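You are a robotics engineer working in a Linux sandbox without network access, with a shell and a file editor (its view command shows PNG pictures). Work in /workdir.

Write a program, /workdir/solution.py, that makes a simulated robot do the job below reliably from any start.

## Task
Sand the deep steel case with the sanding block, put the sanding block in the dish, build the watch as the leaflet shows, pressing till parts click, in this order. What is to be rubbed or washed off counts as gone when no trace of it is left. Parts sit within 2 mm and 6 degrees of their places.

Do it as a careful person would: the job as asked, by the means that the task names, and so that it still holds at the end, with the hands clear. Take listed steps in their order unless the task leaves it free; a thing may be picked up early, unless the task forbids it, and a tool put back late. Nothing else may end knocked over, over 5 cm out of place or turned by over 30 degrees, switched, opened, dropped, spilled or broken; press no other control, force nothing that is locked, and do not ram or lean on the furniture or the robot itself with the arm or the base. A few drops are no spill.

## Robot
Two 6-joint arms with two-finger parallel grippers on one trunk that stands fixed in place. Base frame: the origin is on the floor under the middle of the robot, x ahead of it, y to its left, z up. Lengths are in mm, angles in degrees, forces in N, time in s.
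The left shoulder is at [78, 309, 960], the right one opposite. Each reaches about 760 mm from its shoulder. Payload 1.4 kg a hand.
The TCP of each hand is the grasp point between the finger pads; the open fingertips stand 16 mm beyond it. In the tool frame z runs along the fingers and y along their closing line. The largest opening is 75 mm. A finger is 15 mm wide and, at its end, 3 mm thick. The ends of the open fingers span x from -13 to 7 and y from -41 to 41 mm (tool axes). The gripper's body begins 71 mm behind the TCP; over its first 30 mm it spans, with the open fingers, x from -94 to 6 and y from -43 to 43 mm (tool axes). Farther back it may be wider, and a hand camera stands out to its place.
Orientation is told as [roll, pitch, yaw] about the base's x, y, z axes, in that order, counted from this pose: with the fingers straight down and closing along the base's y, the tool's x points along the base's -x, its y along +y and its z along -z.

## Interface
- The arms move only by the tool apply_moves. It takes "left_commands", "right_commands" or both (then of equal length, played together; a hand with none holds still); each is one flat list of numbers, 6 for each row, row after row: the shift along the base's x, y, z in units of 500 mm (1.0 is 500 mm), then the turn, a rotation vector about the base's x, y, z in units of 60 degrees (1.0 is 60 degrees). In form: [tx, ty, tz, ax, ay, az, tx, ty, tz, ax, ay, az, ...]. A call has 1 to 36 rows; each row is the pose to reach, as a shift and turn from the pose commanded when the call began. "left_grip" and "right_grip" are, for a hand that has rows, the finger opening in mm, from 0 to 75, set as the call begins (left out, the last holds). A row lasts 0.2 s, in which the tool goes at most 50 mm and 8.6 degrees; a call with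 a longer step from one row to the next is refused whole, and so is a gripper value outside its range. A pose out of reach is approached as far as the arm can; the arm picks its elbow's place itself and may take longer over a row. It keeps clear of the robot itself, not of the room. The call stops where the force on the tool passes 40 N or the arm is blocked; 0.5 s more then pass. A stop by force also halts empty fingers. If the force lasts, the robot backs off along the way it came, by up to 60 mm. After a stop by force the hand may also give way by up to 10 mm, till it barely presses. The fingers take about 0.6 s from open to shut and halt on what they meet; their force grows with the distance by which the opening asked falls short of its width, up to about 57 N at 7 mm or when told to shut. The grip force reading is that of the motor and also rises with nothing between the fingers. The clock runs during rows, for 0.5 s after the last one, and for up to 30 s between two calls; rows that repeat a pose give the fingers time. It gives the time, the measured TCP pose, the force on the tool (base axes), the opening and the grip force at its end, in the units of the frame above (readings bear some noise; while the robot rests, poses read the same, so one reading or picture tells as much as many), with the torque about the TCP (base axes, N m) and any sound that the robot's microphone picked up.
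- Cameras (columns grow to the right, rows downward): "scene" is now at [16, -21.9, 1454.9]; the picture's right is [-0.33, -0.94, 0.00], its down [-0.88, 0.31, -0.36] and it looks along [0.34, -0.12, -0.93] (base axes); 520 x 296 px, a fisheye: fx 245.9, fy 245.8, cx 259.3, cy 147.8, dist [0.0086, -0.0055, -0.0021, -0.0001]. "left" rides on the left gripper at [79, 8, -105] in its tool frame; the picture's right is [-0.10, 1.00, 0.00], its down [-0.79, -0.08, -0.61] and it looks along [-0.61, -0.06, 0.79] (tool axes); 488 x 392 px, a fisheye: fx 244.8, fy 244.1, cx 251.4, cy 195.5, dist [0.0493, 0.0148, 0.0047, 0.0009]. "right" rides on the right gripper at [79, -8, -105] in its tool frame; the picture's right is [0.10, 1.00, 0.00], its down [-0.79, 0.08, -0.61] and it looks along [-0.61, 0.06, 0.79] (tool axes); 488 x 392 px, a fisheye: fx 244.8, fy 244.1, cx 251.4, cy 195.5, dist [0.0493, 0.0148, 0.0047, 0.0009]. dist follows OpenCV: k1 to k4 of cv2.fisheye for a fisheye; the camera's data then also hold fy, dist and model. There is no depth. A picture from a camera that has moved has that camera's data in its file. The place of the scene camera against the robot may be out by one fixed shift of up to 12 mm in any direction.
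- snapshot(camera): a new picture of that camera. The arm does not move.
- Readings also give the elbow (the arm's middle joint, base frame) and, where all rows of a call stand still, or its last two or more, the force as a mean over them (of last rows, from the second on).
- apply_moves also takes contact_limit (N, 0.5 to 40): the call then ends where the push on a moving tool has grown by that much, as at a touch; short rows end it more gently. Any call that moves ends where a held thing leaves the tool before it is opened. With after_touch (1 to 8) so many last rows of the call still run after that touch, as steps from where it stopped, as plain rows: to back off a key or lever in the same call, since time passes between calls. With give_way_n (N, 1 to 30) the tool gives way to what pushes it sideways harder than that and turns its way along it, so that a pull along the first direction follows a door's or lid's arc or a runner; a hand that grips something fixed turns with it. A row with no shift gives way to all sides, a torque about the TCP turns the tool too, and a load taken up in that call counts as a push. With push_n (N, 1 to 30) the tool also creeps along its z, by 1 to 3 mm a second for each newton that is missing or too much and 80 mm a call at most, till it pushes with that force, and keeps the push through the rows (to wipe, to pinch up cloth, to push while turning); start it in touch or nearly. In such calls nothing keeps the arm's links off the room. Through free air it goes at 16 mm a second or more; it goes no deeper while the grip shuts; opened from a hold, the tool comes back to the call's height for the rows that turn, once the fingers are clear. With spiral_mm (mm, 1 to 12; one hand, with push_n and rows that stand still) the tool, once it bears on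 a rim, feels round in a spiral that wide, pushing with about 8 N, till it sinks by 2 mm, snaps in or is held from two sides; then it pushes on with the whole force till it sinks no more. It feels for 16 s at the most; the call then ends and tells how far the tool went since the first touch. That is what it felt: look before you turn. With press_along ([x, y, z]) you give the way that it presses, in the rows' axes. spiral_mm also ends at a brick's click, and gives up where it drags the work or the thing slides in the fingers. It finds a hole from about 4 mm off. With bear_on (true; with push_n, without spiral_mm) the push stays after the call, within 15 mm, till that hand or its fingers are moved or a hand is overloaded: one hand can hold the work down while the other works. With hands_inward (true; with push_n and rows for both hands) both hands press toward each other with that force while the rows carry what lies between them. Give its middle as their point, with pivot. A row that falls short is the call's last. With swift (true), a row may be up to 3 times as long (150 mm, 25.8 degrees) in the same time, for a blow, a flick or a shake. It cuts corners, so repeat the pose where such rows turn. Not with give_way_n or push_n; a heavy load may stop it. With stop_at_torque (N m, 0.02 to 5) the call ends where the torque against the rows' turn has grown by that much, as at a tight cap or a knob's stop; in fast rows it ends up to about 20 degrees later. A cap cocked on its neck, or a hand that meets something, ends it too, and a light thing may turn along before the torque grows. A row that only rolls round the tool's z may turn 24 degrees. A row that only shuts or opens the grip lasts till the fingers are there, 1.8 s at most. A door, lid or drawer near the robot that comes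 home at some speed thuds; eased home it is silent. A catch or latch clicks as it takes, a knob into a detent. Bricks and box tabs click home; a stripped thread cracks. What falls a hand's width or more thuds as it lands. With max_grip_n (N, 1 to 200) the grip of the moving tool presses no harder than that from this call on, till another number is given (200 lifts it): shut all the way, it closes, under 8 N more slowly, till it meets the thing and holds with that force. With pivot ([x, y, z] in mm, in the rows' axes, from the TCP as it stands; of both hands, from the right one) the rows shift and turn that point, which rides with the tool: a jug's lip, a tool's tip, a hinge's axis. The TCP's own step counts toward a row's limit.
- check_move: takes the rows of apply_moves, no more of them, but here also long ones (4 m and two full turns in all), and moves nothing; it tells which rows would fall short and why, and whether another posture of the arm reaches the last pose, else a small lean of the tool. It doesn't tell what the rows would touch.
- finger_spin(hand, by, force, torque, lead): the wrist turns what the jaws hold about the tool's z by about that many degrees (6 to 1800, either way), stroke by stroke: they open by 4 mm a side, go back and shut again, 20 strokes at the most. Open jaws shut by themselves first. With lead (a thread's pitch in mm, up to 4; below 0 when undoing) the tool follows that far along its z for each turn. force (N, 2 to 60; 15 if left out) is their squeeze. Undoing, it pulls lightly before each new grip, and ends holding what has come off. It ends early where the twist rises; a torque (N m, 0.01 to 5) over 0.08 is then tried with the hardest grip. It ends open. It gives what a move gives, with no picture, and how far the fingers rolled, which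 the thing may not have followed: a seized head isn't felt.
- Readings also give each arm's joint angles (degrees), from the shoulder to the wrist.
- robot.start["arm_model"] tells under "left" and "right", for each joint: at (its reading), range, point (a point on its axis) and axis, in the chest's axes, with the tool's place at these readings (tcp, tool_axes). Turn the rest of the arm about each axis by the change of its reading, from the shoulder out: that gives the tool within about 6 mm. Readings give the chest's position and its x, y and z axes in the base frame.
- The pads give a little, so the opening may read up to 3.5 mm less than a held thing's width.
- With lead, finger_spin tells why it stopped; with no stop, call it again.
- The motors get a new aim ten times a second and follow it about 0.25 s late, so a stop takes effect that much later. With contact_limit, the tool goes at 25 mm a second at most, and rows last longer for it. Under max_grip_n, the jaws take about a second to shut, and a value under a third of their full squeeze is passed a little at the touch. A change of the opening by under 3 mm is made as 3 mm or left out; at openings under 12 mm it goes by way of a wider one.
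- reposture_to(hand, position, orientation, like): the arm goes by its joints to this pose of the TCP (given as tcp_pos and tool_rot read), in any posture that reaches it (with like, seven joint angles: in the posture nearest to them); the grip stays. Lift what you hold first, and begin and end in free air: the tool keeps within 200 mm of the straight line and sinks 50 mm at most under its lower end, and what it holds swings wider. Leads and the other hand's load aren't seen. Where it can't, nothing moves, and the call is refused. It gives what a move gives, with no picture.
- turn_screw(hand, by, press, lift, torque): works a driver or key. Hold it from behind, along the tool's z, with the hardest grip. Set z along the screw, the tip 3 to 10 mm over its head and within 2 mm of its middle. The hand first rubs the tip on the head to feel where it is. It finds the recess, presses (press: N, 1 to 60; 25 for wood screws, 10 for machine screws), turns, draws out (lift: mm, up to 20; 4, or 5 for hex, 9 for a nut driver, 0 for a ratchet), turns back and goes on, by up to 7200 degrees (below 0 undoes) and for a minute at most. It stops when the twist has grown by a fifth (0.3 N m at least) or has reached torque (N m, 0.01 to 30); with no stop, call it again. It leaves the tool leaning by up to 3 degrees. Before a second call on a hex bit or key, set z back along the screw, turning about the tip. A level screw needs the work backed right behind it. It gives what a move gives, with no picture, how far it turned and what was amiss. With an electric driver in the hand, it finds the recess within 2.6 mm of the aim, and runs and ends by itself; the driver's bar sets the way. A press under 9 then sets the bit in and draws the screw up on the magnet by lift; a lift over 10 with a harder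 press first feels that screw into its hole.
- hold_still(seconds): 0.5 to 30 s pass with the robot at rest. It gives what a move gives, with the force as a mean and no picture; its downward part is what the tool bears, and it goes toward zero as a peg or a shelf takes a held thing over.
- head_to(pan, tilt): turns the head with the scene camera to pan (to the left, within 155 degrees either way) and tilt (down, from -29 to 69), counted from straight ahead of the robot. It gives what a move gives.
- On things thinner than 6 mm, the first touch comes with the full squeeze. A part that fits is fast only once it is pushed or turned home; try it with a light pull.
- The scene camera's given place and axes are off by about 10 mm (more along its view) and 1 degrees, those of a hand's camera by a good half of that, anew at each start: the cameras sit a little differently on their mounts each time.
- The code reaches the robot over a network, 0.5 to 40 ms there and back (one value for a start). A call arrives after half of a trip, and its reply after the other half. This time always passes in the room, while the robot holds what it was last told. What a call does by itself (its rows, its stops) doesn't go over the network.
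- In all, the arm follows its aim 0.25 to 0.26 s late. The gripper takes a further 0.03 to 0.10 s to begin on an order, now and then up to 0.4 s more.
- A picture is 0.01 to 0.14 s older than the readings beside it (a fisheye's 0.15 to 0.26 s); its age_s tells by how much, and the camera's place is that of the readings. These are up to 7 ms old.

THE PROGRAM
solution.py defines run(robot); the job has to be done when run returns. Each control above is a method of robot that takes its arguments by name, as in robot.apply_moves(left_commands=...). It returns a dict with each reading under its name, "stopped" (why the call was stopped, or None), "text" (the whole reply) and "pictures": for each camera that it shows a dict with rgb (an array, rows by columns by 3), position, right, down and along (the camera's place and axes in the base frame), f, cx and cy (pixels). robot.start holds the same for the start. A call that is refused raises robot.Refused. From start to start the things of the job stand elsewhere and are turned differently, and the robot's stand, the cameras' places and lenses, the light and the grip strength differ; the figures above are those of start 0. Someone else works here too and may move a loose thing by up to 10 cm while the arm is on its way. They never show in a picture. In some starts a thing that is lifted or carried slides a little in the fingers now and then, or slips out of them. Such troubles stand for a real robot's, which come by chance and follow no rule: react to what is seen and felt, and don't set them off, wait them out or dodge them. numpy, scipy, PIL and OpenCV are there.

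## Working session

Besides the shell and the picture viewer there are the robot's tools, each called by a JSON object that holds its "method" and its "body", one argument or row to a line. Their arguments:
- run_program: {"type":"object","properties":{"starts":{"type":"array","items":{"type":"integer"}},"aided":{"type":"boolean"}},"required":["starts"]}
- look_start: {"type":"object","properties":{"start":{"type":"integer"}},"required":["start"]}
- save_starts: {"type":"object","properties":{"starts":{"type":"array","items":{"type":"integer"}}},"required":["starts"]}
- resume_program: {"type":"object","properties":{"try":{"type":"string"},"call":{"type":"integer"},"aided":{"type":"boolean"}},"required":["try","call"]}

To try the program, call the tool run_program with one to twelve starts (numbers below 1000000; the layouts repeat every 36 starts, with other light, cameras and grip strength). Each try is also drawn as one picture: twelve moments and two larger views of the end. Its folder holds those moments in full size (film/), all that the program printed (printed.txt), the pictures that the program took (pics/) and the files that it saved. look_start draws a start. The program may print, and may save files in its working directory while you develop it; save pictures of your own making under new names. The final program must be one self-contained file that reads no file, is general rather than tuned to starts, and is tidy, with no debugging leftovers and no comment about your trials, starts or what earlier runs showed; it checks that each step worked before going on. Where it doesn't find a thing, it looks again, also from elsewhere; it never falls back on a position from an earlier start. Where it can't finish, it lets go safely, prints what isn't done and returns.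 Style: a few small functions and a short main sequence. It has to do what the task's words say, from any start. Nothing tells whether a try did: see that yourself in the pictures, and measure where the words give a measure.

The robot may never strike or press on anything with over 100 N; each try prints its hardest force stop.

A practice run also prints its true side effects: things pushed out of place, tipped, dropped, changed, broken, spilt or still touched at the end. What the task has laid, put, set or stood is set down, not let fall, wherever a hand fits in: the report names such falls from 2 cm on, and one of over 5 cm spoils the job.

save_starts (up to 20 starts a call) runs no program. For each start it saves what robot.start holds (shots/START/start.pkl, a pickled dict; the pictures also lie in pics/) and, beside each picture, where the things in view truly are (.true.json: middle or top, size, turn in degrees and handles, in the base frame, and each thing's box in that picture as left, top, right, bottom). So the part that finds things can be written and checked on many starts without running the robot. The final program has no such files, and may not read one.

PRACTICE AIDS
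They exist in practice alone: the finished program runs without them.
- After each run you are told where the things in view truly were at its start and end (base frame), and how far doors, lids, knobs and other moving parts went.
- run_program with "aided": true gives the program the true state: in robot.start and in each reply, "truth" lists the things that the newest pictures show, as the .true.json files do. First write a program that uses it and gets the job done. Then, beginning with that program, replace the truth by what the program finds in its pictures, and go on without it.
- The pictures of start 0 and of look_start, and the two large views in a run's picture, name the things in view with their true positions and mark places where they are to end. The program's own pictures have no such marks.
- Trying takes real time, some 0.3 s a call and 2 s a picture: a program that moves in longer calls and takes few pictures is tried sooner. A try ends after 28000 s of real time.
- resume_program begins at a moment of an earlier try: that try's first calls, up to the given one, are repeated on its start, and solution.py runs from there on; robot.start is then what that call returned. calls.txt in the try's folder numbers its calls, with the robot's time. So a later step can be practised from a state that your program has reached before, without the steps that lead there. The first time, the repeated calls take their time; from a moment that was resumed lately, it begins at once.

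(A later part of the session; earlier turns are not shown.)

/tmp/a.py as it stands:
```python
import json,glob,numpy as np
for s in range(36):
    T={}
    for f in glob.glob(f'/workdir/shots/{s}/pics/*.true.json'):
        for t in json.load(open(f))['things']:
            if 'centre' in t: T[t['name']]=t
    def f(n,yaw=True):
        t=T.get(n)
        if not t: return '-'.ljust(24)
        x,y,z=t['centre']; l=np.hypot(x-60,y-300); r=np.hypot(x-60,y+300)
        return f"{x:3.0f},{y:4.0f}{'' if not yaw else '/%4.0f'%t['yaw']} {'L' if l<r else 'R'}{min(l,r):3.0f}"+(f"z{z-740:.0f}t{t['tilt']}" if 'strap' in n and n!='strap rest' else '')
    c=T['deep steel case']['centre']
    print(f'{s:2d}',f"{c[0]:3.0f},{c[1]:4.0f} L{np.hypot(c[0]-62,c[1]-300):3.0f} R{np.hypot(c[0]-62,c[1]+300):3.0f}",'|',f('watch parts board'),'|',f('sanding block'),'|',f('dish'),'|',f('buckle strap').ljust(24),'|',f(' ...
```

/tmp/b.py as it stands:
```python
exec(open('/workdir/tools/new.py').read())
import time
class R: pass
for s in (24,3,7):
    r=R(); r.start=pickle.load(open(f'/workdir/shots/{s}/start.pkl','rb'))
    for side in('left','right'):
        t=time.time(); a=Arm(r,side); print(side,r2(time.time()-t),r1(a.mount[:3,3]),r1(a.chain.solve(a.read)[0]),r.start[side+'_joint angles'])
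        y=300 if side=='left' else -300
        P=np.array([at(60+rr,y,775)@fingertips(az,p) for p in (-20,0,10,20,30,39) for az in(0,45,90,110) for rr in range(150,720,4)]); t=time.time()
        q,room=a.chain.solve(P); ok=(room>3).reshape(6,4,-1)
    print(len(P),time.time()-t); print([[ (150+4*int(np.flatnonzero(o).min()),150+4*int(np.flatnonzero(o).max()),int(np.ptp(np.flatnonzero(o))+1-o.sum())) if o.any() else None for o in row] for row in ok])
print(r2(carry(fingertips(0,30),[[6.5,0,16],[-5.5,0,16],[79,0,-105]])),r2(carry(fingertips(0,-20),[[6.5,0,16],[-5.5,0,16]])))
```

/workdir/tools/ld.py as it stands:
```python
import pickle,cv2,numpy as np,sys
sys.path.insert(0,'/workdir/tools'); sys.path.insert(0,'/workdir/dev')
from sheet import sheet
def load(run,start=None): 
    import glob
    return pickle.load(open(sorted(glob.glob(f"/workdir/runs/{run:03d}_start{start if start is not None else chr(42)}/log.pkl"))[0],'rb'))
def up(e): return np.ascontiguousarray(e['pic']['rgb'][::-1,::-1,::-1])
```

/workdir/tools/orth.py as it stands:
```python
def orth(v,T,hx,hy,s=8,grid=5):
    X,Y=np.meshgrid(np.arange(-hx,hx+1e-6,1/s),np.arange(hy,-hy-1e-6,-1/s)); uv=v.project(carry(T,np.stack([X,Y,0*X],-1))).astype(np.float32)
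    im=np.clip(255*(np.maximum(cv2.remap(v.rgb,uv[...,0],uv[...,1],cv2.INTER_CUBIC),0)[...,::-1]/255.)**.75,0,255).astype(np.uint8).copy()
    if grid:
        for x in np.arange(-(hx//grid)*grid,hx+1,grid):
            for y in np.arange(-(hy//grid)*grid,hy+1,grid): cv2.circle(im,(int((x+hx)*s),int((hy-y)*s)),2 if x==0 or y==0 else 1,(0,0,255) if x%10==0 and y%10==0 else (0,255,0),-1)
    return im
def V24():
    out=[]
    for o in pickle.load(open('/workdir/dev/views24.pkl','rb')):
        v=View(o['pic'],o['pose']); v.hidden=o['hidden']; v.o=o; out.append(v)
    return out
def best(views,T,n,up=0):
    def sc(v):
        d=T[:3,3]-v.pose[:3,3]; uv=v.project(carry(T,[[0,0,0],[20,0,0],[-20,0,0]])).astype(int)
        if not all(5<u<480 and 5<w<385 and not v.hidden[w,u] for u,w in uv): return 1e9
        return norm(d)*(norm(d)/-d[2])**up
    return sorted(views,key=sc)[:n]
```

```bash
cd /workdir; cat src/30_view.py src/35_search.py
```

```text
# ------------------------------------------------------------------ pictures

TABLE_COLOUR = np.array([130.0, 152.0, 182.0])  # pictures are balanced so that the table looks like this
# Each material's log(red / green), log(blue / green) and log(green), and how much these vary
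MATERIALS = {"table": ((-.13, .16, 5.0), (.04, .05, .35)), "yellow": ((.02, -.7, 5.3), (.08, .2, .4)),
             "dark": ((-.03, .05, 4.4), (.04, .07, .3)), "wood": ((.13, -.2, 5.0), (.05, .07, .35)),
             "leather": ((.16, -.02, 4.35), (.06, .06, .3)), "white": ((-.03, .03, 5.45), (.04, .05, .2)),
             "blue": ((-.3, .45, 4.4), (.11, .13, .35)), "glass": ((.02, -.07, 5.0), (.04, .05, .15))}


def colour_balance(views):
    """The gain that gives the table, the bluest of the large things in view, its colour."""
    colours = np.vstack([view.picture["rgb"][view.hidden == 0][::7] for view in views]) + 1.0
    colours = colours[colours.sum(1) > 200]
    blueness = (colours[:, 2] - colours[:, 0]) / colours.sum(1)
    return TABLE_COLOUR / np.median(colours[blueness > np.percentile(blueness, 85)], 0)


def camera_pose(picture):
    left, _, right = np.linalg.svd(np.array([picture["right"], picture["down"], picture["along"]]).T)
    return frame(left @ right, picture["position"])


class View:
    """A fisheye picture with the camera's pose in the room."""

    def __init__(self, picture, pose, balance=1.0, angles=None):
        self.picture, self.pose, self.balance, self.angles = picture, pose, balance, angles
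        self.hidden = (cv2.blur(picture["rgb"].max(2), (5, 5)) < 4).astype(np.uint8)
        self.hidden = cv2.dilate(self.hidden, np.ones((9, 9)))

    @cached_property
    def rgb(self):
        return (self.picture["rgb"] * self.balance).astype(np.float32)

    @cached_property
    def materials(self):
        """For each material, how likely each pixel is of it."""
        red, green, blue = np.log(cv2.GaussianBlur(self.rgb, (0, 0), .6) + 8).transpose(2, 0, 1)
        colour = np.dstack([red - green, blue - green, green])
        likeness = np.array([(1 + (((colour - mean) / spread) ** 2).sum(2) / 4) ** -3
                             for mean, spread in MATERIALS.values()], np.float32)
        return dict(zip(MATERIALS, likeness / (likeness.sum(0) + .004)))

    def project(self, points):
        lens, local = self.picture, carry(inv(self.pose), points)
        radius = np.hypot(local[..., 0], local[..., 1]) + 1e-12
        angle = np.arctan2(radius, local[..., 2])
        scale = angle * np.polyval([*lens["dist"][::-1], 1], angle ** 2) / radius
        return local[..., :2] * scale[..., None] * [lens["f"], lens["fy"]] + [lens["cx"], lens["cy"]]

    def hide(self, corners):
        hull = cv2.convexHull(np.round(self.project(corners)).astype(np.int32))
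        cv2.fillConvexPoly(self.hidden, hull, 1)
        cv2.polylines(self.hidden, [hull], True, 1, 4)

    def shows(self, pixels):
        column, row = np.moveaxis(np.round(pixels).astype(int), -1, 0)
        rows, columns = self.hidden.shape
        inside = (column > 3) & (column < columns - 4) & (row > 3) & (row < rows - 4)
        return inside & (self.hidden[row * inside, column * inside] == 0)

    def sharpness(self, points):
        """How many pixels a square millimetre of a level face covers there."""
        sight = self.pose[:3, 3] - points
        return self.shows(self.project(points)) * self.picture["f"] ** 2 * sight[..., 2] / norm(sight, axis=-1) ** 3

    def sample(self, pixels, image=None):
        return cv2.remap(self.rgb if image is None else image, pixels.astype(np.float32), None, cv2.INTER_CUBIC,
                         borderMode=cv2.BORDER_REPLICATE)

    def visible_edges(self, thing, pose, others):
        """The thing's edge samples that the camera can see, and how many it could see at best."""
        eye = carry(inv(pose), self.pose[:3, 3])
        sight = thing.edges[:, :3] - eye
        edges = thing.edges[(thing.edges[:, 6:9] * sight).sum(1) * (thing.edges[:, 9:12] * sight).sum(1) < 0]
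        for solid in thing.solids:
            edges = edges[~solid.hides(edges[:, :3], eye, -.4)]
        possible = len(edges)
        edges = edges[self.shows(self.project(carry(pose, edges[:, :3])))]
        for other in others:
            back = inv(other.pose)
            for solid in other.solids:
                edges = edges[~solid.hides(carry(back @ pose, edges[:, :3]), carry(back, self.pose[:3, 3]), -.3)]
        return edges, possible

    def trace(self, edges, pose, reach):
        """Looks for each edge sample within so many pixels: gives its place, normal and strength."""
        points = carry(pose, edges[:, :3])
        pixels = self.project(points)
        along, out = (self.project(points + .1 * edges[:, k:k + 3] @ pose[:3, :3].T) - pixels for k in (3, 12))
        along /= norm(along, axis=1)[:, None] + 1e-12
        normal = along[:, ::-1] * [1, -1]
        normal *= np.sign((out * normal).sum(1))[:, None]
        steps = np.arange(-reach - 1.5, reach + 1.6, .5)
        line = pixels[:, None] + steps[:, None] * normal[:, None]
        profile = np.mean([self.sample(line + side * along[:, None]) for side in (-1.3, 0, 1.3)], 0)
        change = -2 * gaussian_filter1d(profile, 1.0, axis=1, order=1, mode="nearest")
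        colour = edges[:, None, 15:]
        veiled = (colour - profile) / (norm(colour - profile, axis=2, keepdims=True) + 10)
        expected = np.where(colour.max(2, keepdims=True) > 2, veiled, colour)
        score = np.where(colour.any(2), (change * expected).sum(2), norm(change, axis=2) / 1.7)
        peaks = np.maximum(score, 0) * (score >= np.roll(score, 1, 1)) * (score > np.roll(score, -1, 1))
        best = 2 + np.argmax((np.sqrt(peaks) * np.exp(-.5 * (steps / reach) ** 2))[:, 2:-2], 1)
        rows = np.arange(len(best))
        before, peak, after = (score[rows, best + k] for k in (-1, 0, 1))
        fine = np.clip(.5 * (before - after) / np.minimum(before - 2 * peak + after, -1e-6), -1, 1)
        return pixels + (steps[best] + .5 * fine)[:, None] * normal, normal, peaks[rows, best]

    def fit(self, thing, guess, spread, reaches=(5, 3, 2, 2), others=()):
        """Fits the thing's edges; spread is the doubt of the guess (shifts, then turns, in its axes).

        Gives the pose and the share of the edges that were found there.
        """
        state, doubt = np.zeros(6), np.array(spread, float) ** -2

        def pose(values):
            return guess @ frame(turn(values[3:]), values[:3])

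        def misses(values):
            return ((self.project(carry(pose(values), edges[:, :3])) - pixels) * normal).sum(1)

        for reach in reaches:
            edges, possible = self.visible_edges(thing, pose(state), others)
            if len(edges) < 6:
                return guess, 0.0
            pixels, normal, strength = self.trace(edges, pose(state), reach)
            for _ in range(4):
                miss = misses(state)
                slope = np.array([misses(state + 1e-3 * unit) - miss for unit in np.eye(6)]) * 1e3
                weight = np.clip(strength / 8, 0, 1) ** 2 / (1 + (4 * miss / reach) ** 2) ** 2 * 4 / reach ** 2
                state -= np.linalg.solve(slope * weight @ slope.T + np.diag(doubt),
                                         slope @ (weight * miss) + doubt * state)
        found = (abs(misses(state)) < .8) & (strength > 3)
        return pose(state), found.sum() / max(len(found), .35 * possible)



# ------------------------------------------------------------------ searching

CELL = 2.0
GRID = np.stack(np.meshgrid(np.arange(100, 800, CELL), np.arange(-650, 550, CELL), indexing="ij"), -1)


def cells(points):
    """Indices of the map's cells under these points."""
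    index = np.clip((points[..., :2] - GRID[0, 0]) / CELL + .5, 0, np.subtract(GRID.shape[:2], 1)).astype(int)
    return index[..., 0], index[..., 1]


def material_maps(views, z, materials):
    """Maps of how likely each material is at this height, mostly from the view that shows a place best."""
    points = np.dstack([GRID, np.full(GRID.shape[:2], z)])
    weights = [view.sharpness(points) ** 3 for view in views]
    pixels = [view.project(points) for view in views]
    return {material: (sum(weight * view.sample(where, view.materials[material])
                           for view, weight, where in zip(views, weights, pixels)) + 3e-5) / (sum(weights) + 1e-4)
            for material in materials}


def likely_poses(views, thing, z, count):
    """The poses at this height where the colours are most like the thing's, with their scores."""
    maps = material_maps(views, z + thing.height, {material for material, _ in thing.looks})
    material, points = thing.looks[0]
    starts = GRID[maps[material] > .5]
    starts, found = starts[::len(starts) // 4000 + 1], []
    for yaw in thing.yaws:
        spin = turn([0, 0, yaw])[:2, :2].T
        origins = starts - points[0] @ spin
        shares = [maps[material][cells(origins[:, None] + spots @ spin)].mean(1) for material, spots in thing.looks]
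        found.append(np.c_[origins, np.full(len(origins), yaw), np.prod(shares[:-1], 0) * (1 - shares[-1]) ** 2])
    found, best = np.vstack(found), []
    while len(best) < count and found[:, 3].max(initial=0) > .1:
        x, y, yaw, score = found[found[:, 3].argmax()]
        best.append((at(x, y, z, yaw), score))
        turned = abs(wrap(found[:, 2] - yaw)) * (len(thing.yaws) > 4)
        found = found[(norm(found[:, :2] - [x, y], axis=1) > 12) | (turned > 20)]
    return best


def best_view(views, thing, pose):
    points = carry(pose, thing.edges[::5, :3])
    return max(views, key=lambda view: np.sqrt(view.sharpness(points).clip(0)).mean() * np.mean(view.sharpness(points) > 0) ** 2)
```

```bash
cd /workdir; cat src/40_arm.py; cat dev/harness.py; cat mk.sh
```

```text
# ------------------------------------------------------------------ the arms

JOINTS = [0, 1, 3, 4, 5, 6]  # the third reading is no joint on these arms
STIFFNESS = np.array([80, 80, 80, 10, 10, 10.0])  # N m a radian
RUN_UP = np.array([.9, 1.6, .9, -2.5, .9, .9])  # every joint comes to an exact pose this way, so its lag repeats
SAG = np.array([0, -.18, .12, -.39, 0, 0])  # degrees that a joint gives for each mm that a degree lifts the tool
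CRUISE = TABLE + 50  # nothing but the leaflets stands this high


def fingertips(yaw, lean):
    """The tool's pose with its fingertips' lowest corner at the origin; lean points them away from the camera."""
    corner, inset = np.interp(lean, [-8, 8], [-5.5, 6.5]), np.interp(lean, [-25, -8, 8, 30], [-1, -3, 3, 1.5])
    tool = frame(turn([0, -lean, 0]) @ FINGERS_DOWN) @ at(-corner, 0, -16)
    return at(yaw=yaw) @ at(-inset) @ tool


def finger_outline(width):
    """The fingers' outline as the hand camera sees it, in the tool's frame."""
    rows, sight = [], np.array([-.5, 0, .86])
    lines = (((6.5, 2.62, 16), (6.5, 7.39, -10.86), (0, 1, 0), 12), ((6.5, .3, 16), (6.5, 2.3, 16), (0, 0, 1), 4),
             ((6.5, 7.39, -10.86), (6.65, 15.12, -30), (0, 1, 0), 20), ((6.5, 0, 16), (-5.57, 0, 16), (0, -1, 0), 5),
             ((-5.57, 0, 16), (-30, .68, -12), (0, -1, 0), 20))
    for side in ([1, 1, 1], [1, -1, 1]):
        for start, end, out, count in lines:
            start, end = (np.add(point, [0, width / 2, 0]) * side for point in (start, end))
            rows += [[*(start + share * (end - start)), *(end - start) / norm(end - start), *sight, *-sight,
                      *np.multiply(out, side), *DARK] for share in (np.arange(count) + .5) / count]
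    return Thing("fingers", [], [np.array(rows)])


def hand_hulls(width):
    """Corners of the convex pieces of the hand: two for each finger, the body and the camera."""
    tip = [(x, y, 16) for x in (6.5, -5.6) for y in (0, 2.6)]
    middle = [(x, y, -11) for x in (6.5, -30) for y in (0, 7.4)]
    root = [(7, 0, -56), (7, 27, -56), (-60, 0, -40), (-60, 20, -50)]
    fingers = [np.add(piece, [0, width / 2, 0]) * [1, side, 1]
               for side in (1, -1) for piece in (tip + middle, middle + root)]
    body = [(x, y, z) for x in (-94, -45, 8) for y in (-66, 0, 66) for z in (-60, -100)]
    camera = [(x, y, z) for x in (65, 101) for y in (-28, 28) for z in (-92, -125)]
    return [*fingers, np.array(body, float), np.array(camera, float)]


class Chain:
    """An arm's kinematics; each method takes any number of poses at once."""

    def __init__(self, model, chest):
        self.home, self.limits = np.array(model["at"])[JOINTS], np.array(model["range"])[JOINTS]
        self.axes = np.array(model["axis"])[JOINTS]
        self.axes /= norm(self.axes, axis=1)[:, None]
        self.points = np.array(model["point"])[JOINTS] + chest
        left, _, right = np.linalg.svd(np.array(model["tool_axes"]).T)
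        self.tool = frame(left @ right, np.add(model["tcp"], chest))

    def forward(self, angles):
        """The tool's pose and how it changes with each joint (mm and degrees a degree)."""
        pose = np.broadcast_to(np.eye(4), (*angles.shape[:-1], 4, 4))
        axes, points = [], []
        for k, (axis, point) in enumerate(zip(self.axes, self.points)):
            axes.append(pose[..., :3, :3] @ axis)
            points.append(pose[..., :3, :3] @ point + pose[..., :3, 3])
            cross = np.zeros((4, 4))
            cross[:3, :3], cross[:3, 3] = np.cross(np.eye(3), axis), np.cross(point, axis)
            angle = np.radians(angles[..., k] - self.home[k])[..., None, None]
            pose = pose @ (np.eye(4) + np.sin(angle) * cross + (1 - np.cos(angle)) * cross @ cross)
        pose = pose @ self.tool
        rates = [np.concatenate([np.radians(np.cross(axis, pose[..., :3, 3] - point)), axis], -1)
                 for axis, point in zip(axes, points)]
        return pose, np.stack(rates, -1)

    def bearing(self, pose):
        return np.degrees(np.arctan2(pose[..., 1, 3] - self.points[0, 1], pose[..., 0, 3] - self.points[0, 0]))

    def solve(self, pose):
        """Joint angles for a pose; far beyond the limits where it is out of reach."""
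        swing = self.bearing(pose) - self.bearing(self.tool)
        angles = np.broadcast_to([0, 50, 60, 60, 90, 0.0], (*pose.shape[:-2], 6)).copy()
        angles[..., 0] = wrap(self.home[0] + swing * self.axes[0, 2])
        angles[..., 5] = wrap(self.home[5] + (yaw_of(pose) - yaw_of(self.tool) - swing) * self.axes[5, 2])
        for _ in range(14):
            now, rates = self.forward(angles)
            miss = np.concatenate([pose[..., :3, 3] - now[..., :3, 3], turn_of(pose @ inv(now))], -1)
            step = np.linalg.solve(rates + 1e-9 * np.eye(6), miss[..., None])[..., 0]
            angles += step * 20 / np.maximum(abs(step).max(-1, keepdims=True), 20)
        return np.where(abs(miss).max(-1, keepdims=True) < .05, angles, 999)

    def room(self, angles):
        """Degrees to the nearest limit or to a nearly straight elbow."""
        return np.minimum(angles - self.limits[:, 0] - [0, 0, 10, 0, 0, 0], self.limits[:, 1] - angles).min(-1)


class Arm:
    """One arm. Its joints are read with offsets and its place with a shift; looks at known things tell both."""

    def __init__(self, robot, side):
        self.robot, self.side = robot, side
        self.chain = Chain(robot.start["arm_model"][side], np.array(robot.start["chest position"]))
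        self.errors = np.array([0, -2.1, 1.2, .8, 0, 0, 6, 0, -3])
        self.doubt = np.diag([1.5, .7, .7, 2.5, 2.5, 3, 20, 20, 10]) ** 2
        self.balance, self.heard = 1.0, ""
        self.load = self.held = None  # the thing in the fingers, and its pose in the tool's frame
        self.note(robot.start)
        self.aim = self.read
        self.mount = self.find_mount(robot.start["pictures"][side])

    def find_mount(self, picture):
        """Where the camera truly sits on the hand, from the outline of the fingers."""
        given = inv(self.read) @ camera_pose(picture)
        view, fingers = View(picture, given), finger_outline(self.width)
        fits = [view.fit(fingers, at(*shift), (4, 4, 4, .5, .5, .5), (16, 12, 8, 5, 3, 2))
                for shift in (np.zeros(3), *6 * np.eye(3), *-6 * np.eye(3))]
        return inv(max(fits, key=lambda fit: fit[1])[0]) @ given

    def note(self, reply):
        rot = Rotation.from_euler("xyz", reply[self.side + "_tool_rot"], degrees=True).as_matrix()
        self.read = frame(rot @ FINGERS_DOWN, reply[self.side + "_tcp_pos"])
        self.angles = self.chain.solve(self.read)
        if self.angles[0] == 999:
            self.angles = np.array(reply[self.side + "_joint angles"])[JOINTS]
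        self.width = reply[self.side + "_grip_width"]
        self.heard += "".join(line for line in reply["text"].splitlines() if line.startswith("heard"))

    def sag(self, angles):
        return SAG * self.chain.forward(angles)[1][..., 2, :]

    def truly(self, angles, errors):
        """Where the tool truly is at these readings of the joints."""
        pose = self.chain.forward(angles + errors[..., :6] + self.sag(angles))[0]
        pose[..., :3, 3] += errors[..., 6:]
        return pose

    def joints(self, pose):
        """What the joints read when the tool truly is at this pose."""
        angles = self.chain.solve(at(*-self.errors[6:]) @ pose) - self.errors[:6]
        return angles - self.sag(angles - self.sag(angles))

    @property
    def pose(self):
        return self.truly(self.angles, self.errors)

    def look(self):
        picture = self.robot.snapshot(camera=self.side)["pictures"][self.side]
        view = View(picture, self.pose @ self.mount, self.balance, self.angles)
        for hull in hand_hulls(self.width)[:-1]:
            view.hide(carry(self.pose, hull))
        return view

    def anchor(self, view, seen, known, fixed=True):
        """Learns from a thing seen elsewhere than it is known to be; of a loose one only the level is known."""
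        trials = self.errors + 1e-2 * np.vstack([np.zeros(9), np.eye(9)])
        gaps = inv(known) @ self.truly(view.angles, trials) @ self.mount @ inv(view.pose) @ seen
        misses = np.c_[gaps[:, :3, 3], turn_of(gaps)]
        rates = (misses[1:] - misses[0]).T * 1e2
        noise = np.array([.15, .15, .2, .15, .25, .1] if fixed else [99, 99, .3, .3, .3, 99])
        noise *= max(norm(view.pose[:3, 3] - seen[:3, 3]) / 170, 1) ** 2
        self.doubt += np.diag([.1, .1, .1, .2, .2, .2, .3, .3, .3]) ** 2
        gain = self.doubt @ rates.T @ inv(rates @ self.doubt @ rates.T + np.diag(noise ** 2))
        self.errors = self.errors - gain @ misses[0]
        self.doubt -= gain @ rates @ self.doubt
        self.place(view)

    def place(self, view):
        view.pose = self.truly(view.angles, self.errors) @ self.mount

    def play(self, aims, opening=None, **options):
        """Commands these poses (as the motors read them) one a row; tells whether all were run."""
        if opening is not None:
            options[self.side + "_grip"] = float(np.clip(opening, 0, 75))
        for first in range(0, len(aims), 36):
            rows = aims[first:first + 36]
            options[self.side + "_commands"] = [
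                float(number) for aim in rows
                for number in (*(aim[:3, 3] - self.aim[:3, 3]) / 500, *turn_of(aim @ inv(self.aim)) / 60)]
            reply = self.robot.apply_moves(**options)
            self.note(reply)
            if reply["stopped"] or "out of reach" in reply["text"]:
                self.aim = self.read
                return False
            self.aim = rows[-1]
        return True

    def glide(self, aim, step=15, rests=1, **options):
        """Goes straight to an aim, at about so many mm a row."""
        rows = int(max(norm(aim[:3, 3] - self.aim[:3, 3]) / step, norm(turn_of(aim @ inv(self.aim))) / 6)) + 1
        return self.play([between(self.aim, aim, (k + 1) / rows) for k in range(rows)] + [aim] * rests, **options)

    def rise(self, by, step=12, **options):
        return self.glide(at(z=by) @ self.aim, step, **options)

    def grip(self, opening, rows=4, **options):
        return self.play([self.aim] * rows, opening, **options)

    def lowest(self, poses):
        """The height of the lowest point of the fingertips and the load, at these tool poses."""
        points = [(0, 0, 16), *(carry(self.held, self.load.corners) if self.load else ())]
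        return (poses[..., 2, :3] @ np.transpose(points)).min(-1) + poses[..., 2, 3]

    def travel(self, pose, opening=None):
        """Rises over the things on the table and swings by the joints to a pose, or to over it."""
        if self.lowest(self.pose) < CRUISE - 5:
            self.rise(CRUISE - self.lowest(self.pose), rests=0)
        goal = self.joints(at(z=max(CRUISE - self.lowest(pose), 0)) @ pose)
        if self.chain.room(goal) < -5:
            raise Trouble(f"the {self.side} arm can't reach")
        rows = int(1.6 * norm((goal - self.angles) / [3, 3, 3, 5, 5, 5])) + 2
        shares = np.sin(np.arange(rows + 1) / rows * np.pi / 2) ** 2
        path = self.chain.forward(self.angles + shares[:, None] * (goal - self.angles))[0]
        path[:, 2, 3] += np.interp(shares, [0, 1], self.lowest(path[[0, -1]])) - self.lowest(path)
        if not self.play([*path[1:], path[-1]], opening):
            raise Trouble(f"the {self.side} arm was stopped on its way")
        if norm(self.aim[:3, 3] - self.read[:3, 3]) > 6:
            self.aim = self.read

    def park(self):
        pose = at(260, 420 * np.sign(self.chain.points[0, 1]), TABLE + 180) @ fingertips(0, 0)
        if apart(self.pose, pose) > 40:
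            self.travel(pose)

    def run_up(self, pose, share=1.0):
        """Goes to where the run-up to a pose begins, or to that share of it."""
        return self.glide(self.chain.forward(self.joints(pose) - share * RUN_UP)[0], 8)

    def arrive(self, pose):
        """Ends a run-up on the pose, making up for the lag that the joints show."""
        lag = np.linalg.pinv(self.chain.forward(self.angles)[1][:3]) @ (self.aim[:3, 3] - self.read[:3, 3])
        return self.glide(self.chain.forward(self.joints(pose) + lag)[0], 3)

    def straining(self, angles, force, point):
        """The aim at which the soft joints, held at these angles, put just this force on a point of the tool."""
        pose, rates = self.chain.forward(angles)
        moment = np.cross(pose[..., :3, :3] @ point, force)
        torques = (np.concatenate([np.degrees(force), moment], -1)[..., None] * rates).sum(-2)
        return self.chain.forward(angles + np.degrees(torques / 1000 / STIFFNESS))[0]

# ================================================================== DEV HARNESS
import pickle, builtins, functools, time, traceback
np.set_printoptions(linewidth=220, suppress=True)
_out = open('log.txt', 'w'); LOG = []; TRUTH = {}; CLOCK = [0]; DEPTH = [0]
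def r1(x): return np.round(x, 1)
def r2(x): return np.round(x, 2)
def say(*a): builtins.print(f'{CLOCK[0]:6.1f}', ' ' * DEPTH[0], *a, file=_out, flush=True)
def P(T): return f'({T[0,3]:.1f} {T[1,3]:.1f} {T[2,3]-TABLE:.1f} yaw {yaw_of(T):.1f} tilt {min(tilt_of(T),180-tilt_of(T)):.1f})'
def show(x):
    if isinstance(x, Thing): return x.name
    if isinstance(x, Arm): return x.side
    if isinstance(x, View): return f'#{getattr(x,"index","?")}'
    if isinstance(x, np.ndarray): return P(x) if x.shape == (4, 4) else str(r2(x)) if x.size < 8 else f'<{x.shape}>'
    if isinstance(x, (list, tuple)): return '[' + ' '.join(map(show, x)) + ']' if len(x) < 7 else f'<{len(x)}>'
    if isinstance(x, (float, np.floating)): return f'{x:.2f}'
    return str(x) if isinstance(x, (int, str, bool, np.bool_, type(None))) else '.'
def traced(f, name, quiet=False):
    @functools.wraps(f)
    def g(*a, **k):
        if not quiet: say('>', name, *map(show, a))
        DEPTH[0] += 1
        try: r = f(*a, **k)
        except Exception as e: DEPTH[0] -= 1; say('!', name, repr(e)); raise
        DEPTH[0] -= 1
        if quiet: say('=', name, *map(show, a), '->', show(r))
        elif r is not None: say('<', name, show(r))
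        return r
    return g
class Spy:
    def __init__(s, robot): s.robot = robot; s.start = robot.start; s.Refused = robot.Refused; s.truth(robot.start)
    def truth(s, d):
        s.seen = {t['name']: t for t in d.get('truth') or [] if 'centre' in t or 'top' in t}; TRUTH.update(s.seen)
    def snapshot(s, **k):
        d = s.robot.snapshot(**k); s.truth(d); return d
    def apply_moves(s, **k):
        d = s.robot.apply_moves(**k); CLOCK[0] = d['clock']; s.last = d
        extra = [l for l in d['text'].split('\n') if not l.startswith(('left_', 'right_', 'chest', 'head', 'clock', 'left joints', 'right joints', 'stops so far')) and 'joints allow' not in l]
        if extra: say('   TEXT', extra, d['left_wrist_force' if 'left_commands' in k else 'right_wrist_force'])
        return d
_look = Arm.look
def look(s, *a, **k):
    v = _look(s, *a, **k); v.index = len(LOG); v.entry = dict(pic=v.picture, side=s.side, read=s.read, errors=s.errors, angles=s.angles, mount=s.mount, width=s.width, balance=s.balance,
        truth=dict(s.robot.seen), clock=CLOCK[0], tag=traceback.extract_stack(limit=2)[0].name, load=s.load and s.load.name, held=s.held, fits=[], view=v)
    LOG.append(v.entry); return v
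Arm.look = look
_fit = View.fit
def fit(s, thing, guess, *a, **k):
    pose, q = _fit(s, thing, guess, *a, **k)
    if hasattr(s, 'entry'):
        s.entry['fits'].append((thing.name, guess, pose, q, s.pose)); d = inv(guess) @ pose
        if not QUIET[0]: say(f'fit #{s.index} {thing.name} q {q:.2f}', P(pose), 'moved', r1(d[:3, 3]), r1(turn_of(d)))
    return pose, q
View.fit = fit; QUIET = [False]
_run = run
def run(robot):
    t = time.process_time()
    try: _run(Spy(robot))
    except BaseException: say(traceback.format_exc()); raise
    finally:
        say('END cpu', time.process_time() - t)
        for e in LOG: e['pose'] = e.pop('view').pose
        pickle.dump(LOG, open('log.pkl', 'wb'))
#!/bin/bash
# ./mk.sh            -> clean solution.py
# ./mk.sh a.py b.py  -> src + dev/a.py + harness + dev/b.py ... ("H" stands for the harness)
cd /workdir; cat src/*.py > solution.py
for f in "$@"; do if [ $f = H ]; then cat dev/harness.py; else cat dev/$f; fi >> solution.py; done
python3 -m py_compile solution.py && wc -l solution.py
```

```bash
cd /workdir; cat dev/e13.py; cat tools/new.py
```

```text
def run(robot):
    holder,case=make_holder(); T=TRUTH; rng=np.random.default_rng(int(abs(robot.start['head pan, tilt'][0])*10))
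    holder.pose=at(T['deep steel case']['centre'][0]-2.2,T['deep steel case']['centre'][1],TABLE); QUIET[0]=True
    arms=[Arm(robot,s) for s in ('left','right')]
    def ok(arm,p):
        pts=carry(p,np.vstack(hand_hulls(40)))
        return arm.chain.room(arm.joints(p))>5 and (pts[:,0]<holder.pose[0,3]+70+(pts[:,2]-TABLE)/2.3).all() and pts[:,2].min()>TABLE+42
    def see(arm,first=False):
        v=arm.look(); v.entry['aim']=arm.aim
        if first: arm.balance=v.entry['balance']=colour_balance([v]); v=arm.look(); v.entry['aim']=arm.aim
        gs=[p for p,s in likely_poses([v],holder,TABLE,3)] if first else []
        p,q=max((v.fit(holder,g,(10,10,10,3,3,3),(14,8,5,3,2,2)) for g in [holder.pose]+gs),key=lambda f:f[1]); d=inv(holder.pose)@p
        say('holder',r2(q),r1(d[:3,3]),r1(turn_of(d)))
        if q>.7: arm.anchor(v,p,holder.pose)
    for arm,other,sg in ((arms[0],arms[1],1),(arms[1],arms[0],-1)):
        other.park(); b=arm.chain.bearing(holder.pose); say('=====',arm.side,r1(b),r1(norm(holder.pose[:2,3]-arm.chain.points[0,:2])))
        p=next(p for lean in (5,15,25,35,42) for p in [holder.pose@fingertips(b*.6,lean)@at(z=-130)] if ok(arm,p))
        arm.travel(p,40); see(arm,True); n=0
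        for k in range(600):
            p=holder.pose@at(rng.uniform(-90,10),rng.uniform(-60,60)+sg*40,20)@fingertips(b+rng.uniform(-95,95),rng.uniform(-20,38))@at(z=-rng.uniform(35,130))
            if not ok(arm,p): continue
            v=View(robot.start['pictures'][arm.side],p@arm.mount)
            for h in hand_hulls(40)[:-1]: v.hide(carry(p,h))
            if v.shows(v.project(carry(holder.pose,holder.edges[:,:3]))).mean()<.8: continue
            arm.travel(p); see(arm); n+=1
            if n==14: break
        ps=[p for lean in (8,16,24,31,38) for p in [holder.pose@at(z=44)@fingertips(b*.8,lean)] if arm.chain.room(arm.joints(p))>4]
        if not ps: continue
        p=ps[0]; arm.travel(at(z=15)@p,0); see(arm)
        for k in range(3):
            arm.run_up(p); arm.run_up(p,.35); see(arm); arm.arrive(p); say('arrive',r2(arm.pose[:3,3]-p[:3,3]),r2(turn_of(arm.pose@inv(p)))); see(arm)
            if k==1:
                for j in range(2): arm.rise(-3,2); say('  down',r2(arm.pose[:3,3]-p[:3,3]))
        arm.rise(-23,3); tip=lambda:r1(carry(inv(holder.pose)@arm.pose,[5,0,16])); say('touch',tip(),'lean',r1(-np.degrees(np.arcsin(p[2,0]))))
        F=lambda:robot.last[arm.side+'_wrist_force']; say(F())
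        for f in (8,16,22,27,32,36):
            good=arm.glide(arm.straining(arm.angles,-f*UP,(5,0,16)),8,2); say('press',f,F(),tip(),r1(norm(arm.aim[:3,3]-arm.read[:3,3])))
            if not good: break
        see(arm)
        arm.glide(arm.read,14); say('free',F(),tip())
        if sg==1:
            for k in range(3):
                arm.play([arm.aim]*12,push_n=30,press_along=[0,0,-1],bear_on=True); say('push_n',F(),tip())
        arm.aim=arm.read; arm.rise(40)
import sys,glob; sys.path.insert(0,'/workdir/tools')
from ld import *
for _f in sorted(glob.glob('/workdir/src/*.py')): exec(compile(open(_f).read(),_f,'exec'))
np.set_printoptions(linewidth=200,suppress=True)
def r1(x): return np.round(x,1)
def r2(x): return np.round(x,2)
exec(open('/workdir/tools/orth.py').read())
def table_gain(rgb):
    c=rgb[:200].reshape(-1,3).astype(float); c=c[c.sum(1)>150]; b=(c[:,2]-c[:,0])/c.sum(1); return TABLE_COLOUR/np.median(c[b>np.percentile(b,75)],0)
def V24():
    out=[]; G={}
    O=pickle.load(open('/workdir/dev/views24.pkl','rb'))
    for o in O: G.setdefault((o['start'],o['side']),[]).append(table_gain(o['pic']['rgb']))
    for o in O:
        v=View(o['pic'],o['pose'],np.median(G[o['start'],o['side']],0)); v.hidden|=o['hidden']; v.o=o; out.append(v)
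    return out
def mark(v,thing,pose,others=(),reach=2):
    e,_=v.visible_edges(thing,pose,others)
    if len(e)==0: return
    p,n,s=v.trace(e,pose,reach); q=v.project(carry(pose,e[:,:3])); v.marks=getattr(v,'marks',[])+[(q,(abs(((q-p)*n).sum(1))<.8)&(s>3))]
def draw(v,scale=3,crop=None,at=None,size=60):
    im=cv2.resize(np.clip(255*(v.rgb[...,::-1]/255.)**.75,0,255).astype(np.uint8),None,fx=scale,fy=scale,interpolation=cv2.INTER_CUBIC)
    for q,good in getattr(v,'marks',[]):
        for a,g in zip(q,good): cv2.circle(im,tuple(np.round((a+.5)*scale-.5).astype(int)),1 if scale>2.4 else 0,(0,255,0) if g else (0,0,255),-1)
    if at is not None:
        c=v.project(at[:3,3]); im=cv2.getRectSubPix(im,(int(2*size*scale),int(1.6*size*scale)),tuple(float(a) for a in np.round((c+.5)*scale-.5)))
    im=im[::-1,::-1]
    if crop: im=im[int(crop[1]*scale):int(crop[3]*scale),int(crop[0]*scale):int(crop[2]*scale)]
    return im.copy()
def tune(views,build,p0,sig={},free=None,rounds=(3,2,2),dflt=1.5):
    """fit shape parameters; each view has .T (thing pose), optional .others; free = per-view spread of the pose"""
    keys=list(p0); x0=np.array([p0[k] for k in keys],float); x=x0.copy(); S=np.array([sig.get(k,dflt) for k in keys]); D=lambda x:dict(zip(keys,x))
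    for v in views: v.d=np.zeros(6)
    P=lambda v,d:v.T@frame(turn(d[3:]),d[:3]); F=np.array(free if free else [1e-3]*6,float)**-2
    for reach in rounds:
        t=build(D(x)); ts=[build(D(x+1e-4*e)) for e in np.eye(len(x))]; dP=np.array([(u.edges[:,:3]-t.edges[:,:3])/1e-4 for u in ts])
        t.edges=np.c_[t.edges]; index={tuple(r):i for i,r in enumerate(t.edges)}; xb=x.copy(); obs=[]
        for v in views:
            e,_=v.visible_edges(t,P(v,v.d),getattr(v,'others',()))
            obs.append((np.array([index[tuple(r)] for r in e]),*v.trace(e,P(v,v.d),reach)) if len(e)>5 else None)
        for it in range(4):
            H=np.diag(S**-2.); g=(x-x0)/S**2; back=[]; R=[]; W=[]
            for v,o in zip(views,obs):
                if o is None: back.append(None); continue
                idx,uv,n,st=o; X=t.edges[idx,:3]+np.tensordot(x-xb,dP[:,idx],1); res=lambda X,d:((v.project(carry(P(v,d),X))-uv)*n).sum(1); r=res(X,v.d)
                Jp=np.array([(res(X+.01*d[idx],v.d)-r)/.01 for d in dP]).T; Jc=np.array([(res(X,v.d+1e-3*e)-r)/1e-3 for e in np.eye(6)]).T
                w=np.clip(st/8,0,1)**2/(1+(4*r/reach)**2)**2*4/reach**2
                A=Jc.T@(w[:,None]*Jc)+np.diag(F); B=Jc.T@(w[:,None]*Jp); a=Jc.T@(w*r)+F*v.d; Ai=inv(A)
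                H+=Jp.T@(w[:,None]*Jp)-B.T@Ai@B; g+=Jp.T@(w*r)-B.T@Ai@a; back.append((Ai,B,a)); R+=list(abs(r)); W+=list((abs(r)<.8)&(st>3))
            dx=-np.linalg.solve(H,g); x+=dx
            for v,b in zip(views,back):
                if b: v.d=v.d-b[0]@(b[2]+b[1]@dx)
    print(t.name,len(views),'med',r2(np.median(R)),'q',r2(np.mean(W)),' '.join(f'{k}={a:.2f}({b:.2f})' for k,a,b in zip(keys,x,np.sqrt(np.diag(inv(H))))))
    t=build(D(x))
    for v in views: v.marks=[]; v.fitted=P(v,v.d); mark(v,t,v.fitted,getattr(v,'others',()))
    return D(x)
NAMES={'holder':'deep steel case','case':'deep steel case','parts board':'watch parts board','dial':'dial movement','glass':'domed watch glass','bezel':'fluted bezel'}
def true_pose(name,T):
    t=T.get(NAMES.get(name,name))
    if t is None or 'centre' not in t: return None
    x,y,z=t['centre']; yaw=t.get('yaw',0); foot=t['foot_top_z'][0]
    if name=='holder': return at(x-2.2,y,740,0)
    if name=='case': return at(x,y,761.7,yaw+90)@at(-2.2)
    if name=='tail strap': return at(x,y,z-1.8,yaw)@at(-56.7)
    if name=='buckle strap': return at(x,y,z-2,yaw+180)@at(-42.7)
    if name=='dial': return at(x,y,foot,yaw+90)
    return at(x,y,foot,yaw)
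def merged(L):
    T={}
    for e in L: T.update(e['truth'])
    return T
def view_of(e,pose=None,balance=None):
    v=View(e['pic'],e['pose'] if pose is None else pose,e['balance'] if balance is None else balance,e.get('angles')); v.e=e
    for hull in hand_hulls(e['width'])[:-1]: v.hide(carry(v.pose@inv(e['mount']),hull))
    return v

_START0=pickle.load(open('/workdir/shots/0/start.pkl','rb'))
def fake_arm(side,mount):
    f=Arm.find_mount; Arm.find_mount=lambda s,p:mount
    a=Arm(type('R',(),{'start':_START0}),side); Arm.find_mount=f; return a
```

```bash
cd /workdir; grep -v "^.\{6\} *fit" runs/016_start53/log.txt | cut -c1-220 | head -120
```

```text
   9.3  ===== left -30.5 591.6
  21.7  holder 0.97 [ -9.3  11.6 -13. ] [1.2 4.4 1.2]
  27.6  holder 0.95 [2.6 1.2 1.8] [-0.  -0.1  0.2]
  32.1  holder 0.91 [-3.5  0.2  1. ] [-0.2  1.3 -0.4]
  37.6  holder 0.73 [ 3.  -0.  -1.1] [-0.4 -1.7 -0.2]
  42.9  holder 0.84 [ 0.8 -3.1  0.2] [ 0.  -1.3 -0.1]
  54.7  holder 0.97 [-2.8  3.9 -1.3] [0.5 1.1 0.5]
  63.7  holder 0.96 [ 0.6  0.4 -0.7] [-0.1  0.1  0.1]
  67.3  holder 0.9 [-1.7 -1.7  0.2] [-0.1 -0.8 -0.3]
  76.5  holder 0.96 [-0.6  3.5  0.1] [0.2 0.9 0.6]
  81.5  holder 0.96 [-1.9 -2.3  0.6] [-0.4  0.9 -0.3]
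  87.6  holder 0.86 [ 2.7 -0.4 -2.8] [-0.  -0.5  0.2]
  95.4  holder 0.97 [1.  2.1 2.7] [0.2 0.7 0.4]
 101.1  holder 0.92 [ 0.7 -1.  -0.9] [-0.2 -0.2 -0.2]
 110.5  holder 0.91 [ 2.9 -1.  -1.6] [-0.4 -1.4 -0. ]
 115.5  holder 0.91 [-4.4  2.1  2.3] [ 0.5  1.3 -0.3]
 120.4  holder 0.92 [-1.1 -4.8 -1.6] [-0.3  0.6 -0.3]
 122.5  holder 0.91 [-0.1 -0.1  0. ] [-0.1  0.6 -0.3]
 124.2  arrive [-0.72  0.19 -3.23] [ 0.08  0.39 -0.18]
 124.2  holder 0.84 [-0.8 -0.9  1.1] [0.2 0.8 0.2]
 126.9  holder 0.91 [ 0.7  0.6 -0.8] [-0.   0.1 -0.1]
 128.6  arrive [-1.14  2.22 -3.67] [ 0.17  0.42 -0.03]
 128.6  holder 0.85 [-0.8 -0.6  0.8] [0.2 0.5 0.2]
 129.8    down [ 0.05  1.96 -5.52]
 130.9    down [-0.19  2.34 -8.92]
 133.6  holder 0.9 [ 1.2  1.2 -0.8] [ 0.  -0.  -0.1]
 135.2  arrive [-0.86  0.9  -0.14] [ 0.11  0.44 -0.11]
 135.2  holder 0.84 [-0.7 -0.7  0.6] [0.1 0.3 0.1]
 137.6  touch [ 1.5  0.1 24.9] lean 31.0
 137.6  [1.5, 0.0, 1.1]
 140.0  press 8 [1.1, -0.3, 6.8] [ 1.1  1.7 23.2] 55.1
 142.5  press 16 [0.1, -0.8, 16.3] [-0.5  3.4 21.3] 108.7
 145.2     TEXT ['stopped in row 8 (left hand): the arm was blocked (hand on something outside); the commanded pose is now the measured one'] [2.0, -2.0, -0.3]
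 145.2  press 22 [2.0, -2.0, -0.3] [ 4.   0.6 25. ] 0.0
 145.2  holder 0.83 [-3.3  2.7 -1.1] [0.5 1.  0.2]
 146.2  free [2.4, -1.9, 0.1] [ 6.7 -1.8 26.2]
 149.1  push_n [-12.6, 6.7, 21.2] [12.6 -5.8 22.8]
 152.1  push_n [-16.0, 8.1, 28.3] [12.8 -5.4 21.5]
 154.4     TEXT ['stopped in row 10 (left hand): the arm was blocked (hand on something outside); the commanded pose is now the measured one'] [6.0, -3.8, 0.5]
 154.4  push_n [6.0, -3.8, 0.5] [ 7.1 -2.5 26.3]
 170.1  ===== right 30.5 591.5
 182.2  holder 0.93 [ -4.5 -15.6 -11.6] [-2.9  3.7  1.3]
 188.7  holder 0.85 [-2.8 -4.8  0.5] [-1.1  1.7 -1.5]
 193.9  holder 0.96 [1.1 4.3 1.3] [-0.4  0.   0.3]
 199.5  holder 0.87 [ 2.3 -2.  -2.4] [-0.5 -1.  -0.7]
 203.8  holder 0.94 [-2.2  1.3  0.9] [-0.3  0.6 -0.1]
 210.2  holder 0.97 [ 2.5  2.5 -0.4] [ 0.1 -0.5  0.4]
 215.4  holder 0.92 [-2.7 -1.5 -0.1] [-0.3  1.   0. ]
 222.9  holder 0.85 [1.6 0.9 3.3] [-0.   0.2 -0.6]
 228.9  holder 0.94 [ 1.8 -0.7 -1.5] [0.  0.4 0.2]
 234.8  holder 0.76 [ 1.4  2.3 -1.6] [ 0.3 -0.8 -0. ]
 237.6  holder 0.89 [ 0.1 -2.3 -0.6] [-0.2 -1.  -0.5]
 244.3  holder 0.83 [ 1.  -0.2  2.2] [0.5 0.7 0.8]
 254.9  holder 0.92 [ 0.9 -2.1 -1.1] [-0.6 -1.6  0.4]
 264.8  holder 0.81 [-1.8  4.3  0.2] [ 0.3 -0.2 -0.4]
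 269.6  holder 0.89 [-3.5 -1.   3.3] [-0.6  0.7 -1. ]
 275.5  holder 0.9 [ 4.3 -1.7 -2.2] [0.7 0.5 1.5]
 277.9  holder 0.87 [-1.2  1.5 -0.9] [0.3 0.5 0.3]
 279.7  arrive [-0.73 -1.06 -2.98] [-0.35  0.33  0.13]
 279.7  holder 0.83 [-1.1  0.   1. ] [-0.4  0.7 -0.4]
 282.5  holder 0.89 [ 1.5  0.6 -0.5] [ 0.2 -0.   0.4]
 284.3  arrive [-0.69 -0.49  0.08] [0.01 0.2  0.08]
 284.3  holder 0.82 [-1.4 -0.4  0.1] [-0.4  0.5 -0.4]
 285.5    down [ 0.11 -0.15 -5.72]
 286.7    down [ 0.55 -0.44 -6.7 ]
 289.4  holder 0.88 [1.5 0.9 0.3] [ 0.3 -0.1  0.5]
 291.0  arrive [-0.31 -0.58 -1.07] [-0.08  0.33 -0.13]
 291.0  holder 0.85 [-1.  -0.9  0.2] [-0.4  0.5 -0.5]
 293.6  touch [ 2.1  2.6 24.6] lean 31.0
 293.6  [-8.2, -5.5, 2.3]
 296.0  press 8 [-0.3, -0.1, 8.1] [ 0.6  1.6 23.3] 55.5
 298.5  press 16 [0.3, -0.6, 16.7] [-1.7 -0.1 21.7] 108.9
 301.1     TEXT ['stopped in row 8 (right hand): the arm was blocked (hand on something outside); the commanded pose is now the measured one'] [6.3, 2.6, 1.0]
 301.1  press 22 [6.3, 2.6, 1.0] [ 2.1  1.6 22.8] 0.0
 301.1  holder 0.66 [-1.2  2.  -6.4] [-2.   0.7 -2. ]
 302.2  free [8.9, 6.7, 2.2] [ 3.6  2.6 25.2]
 303.7  END cpu 5.57220678
```

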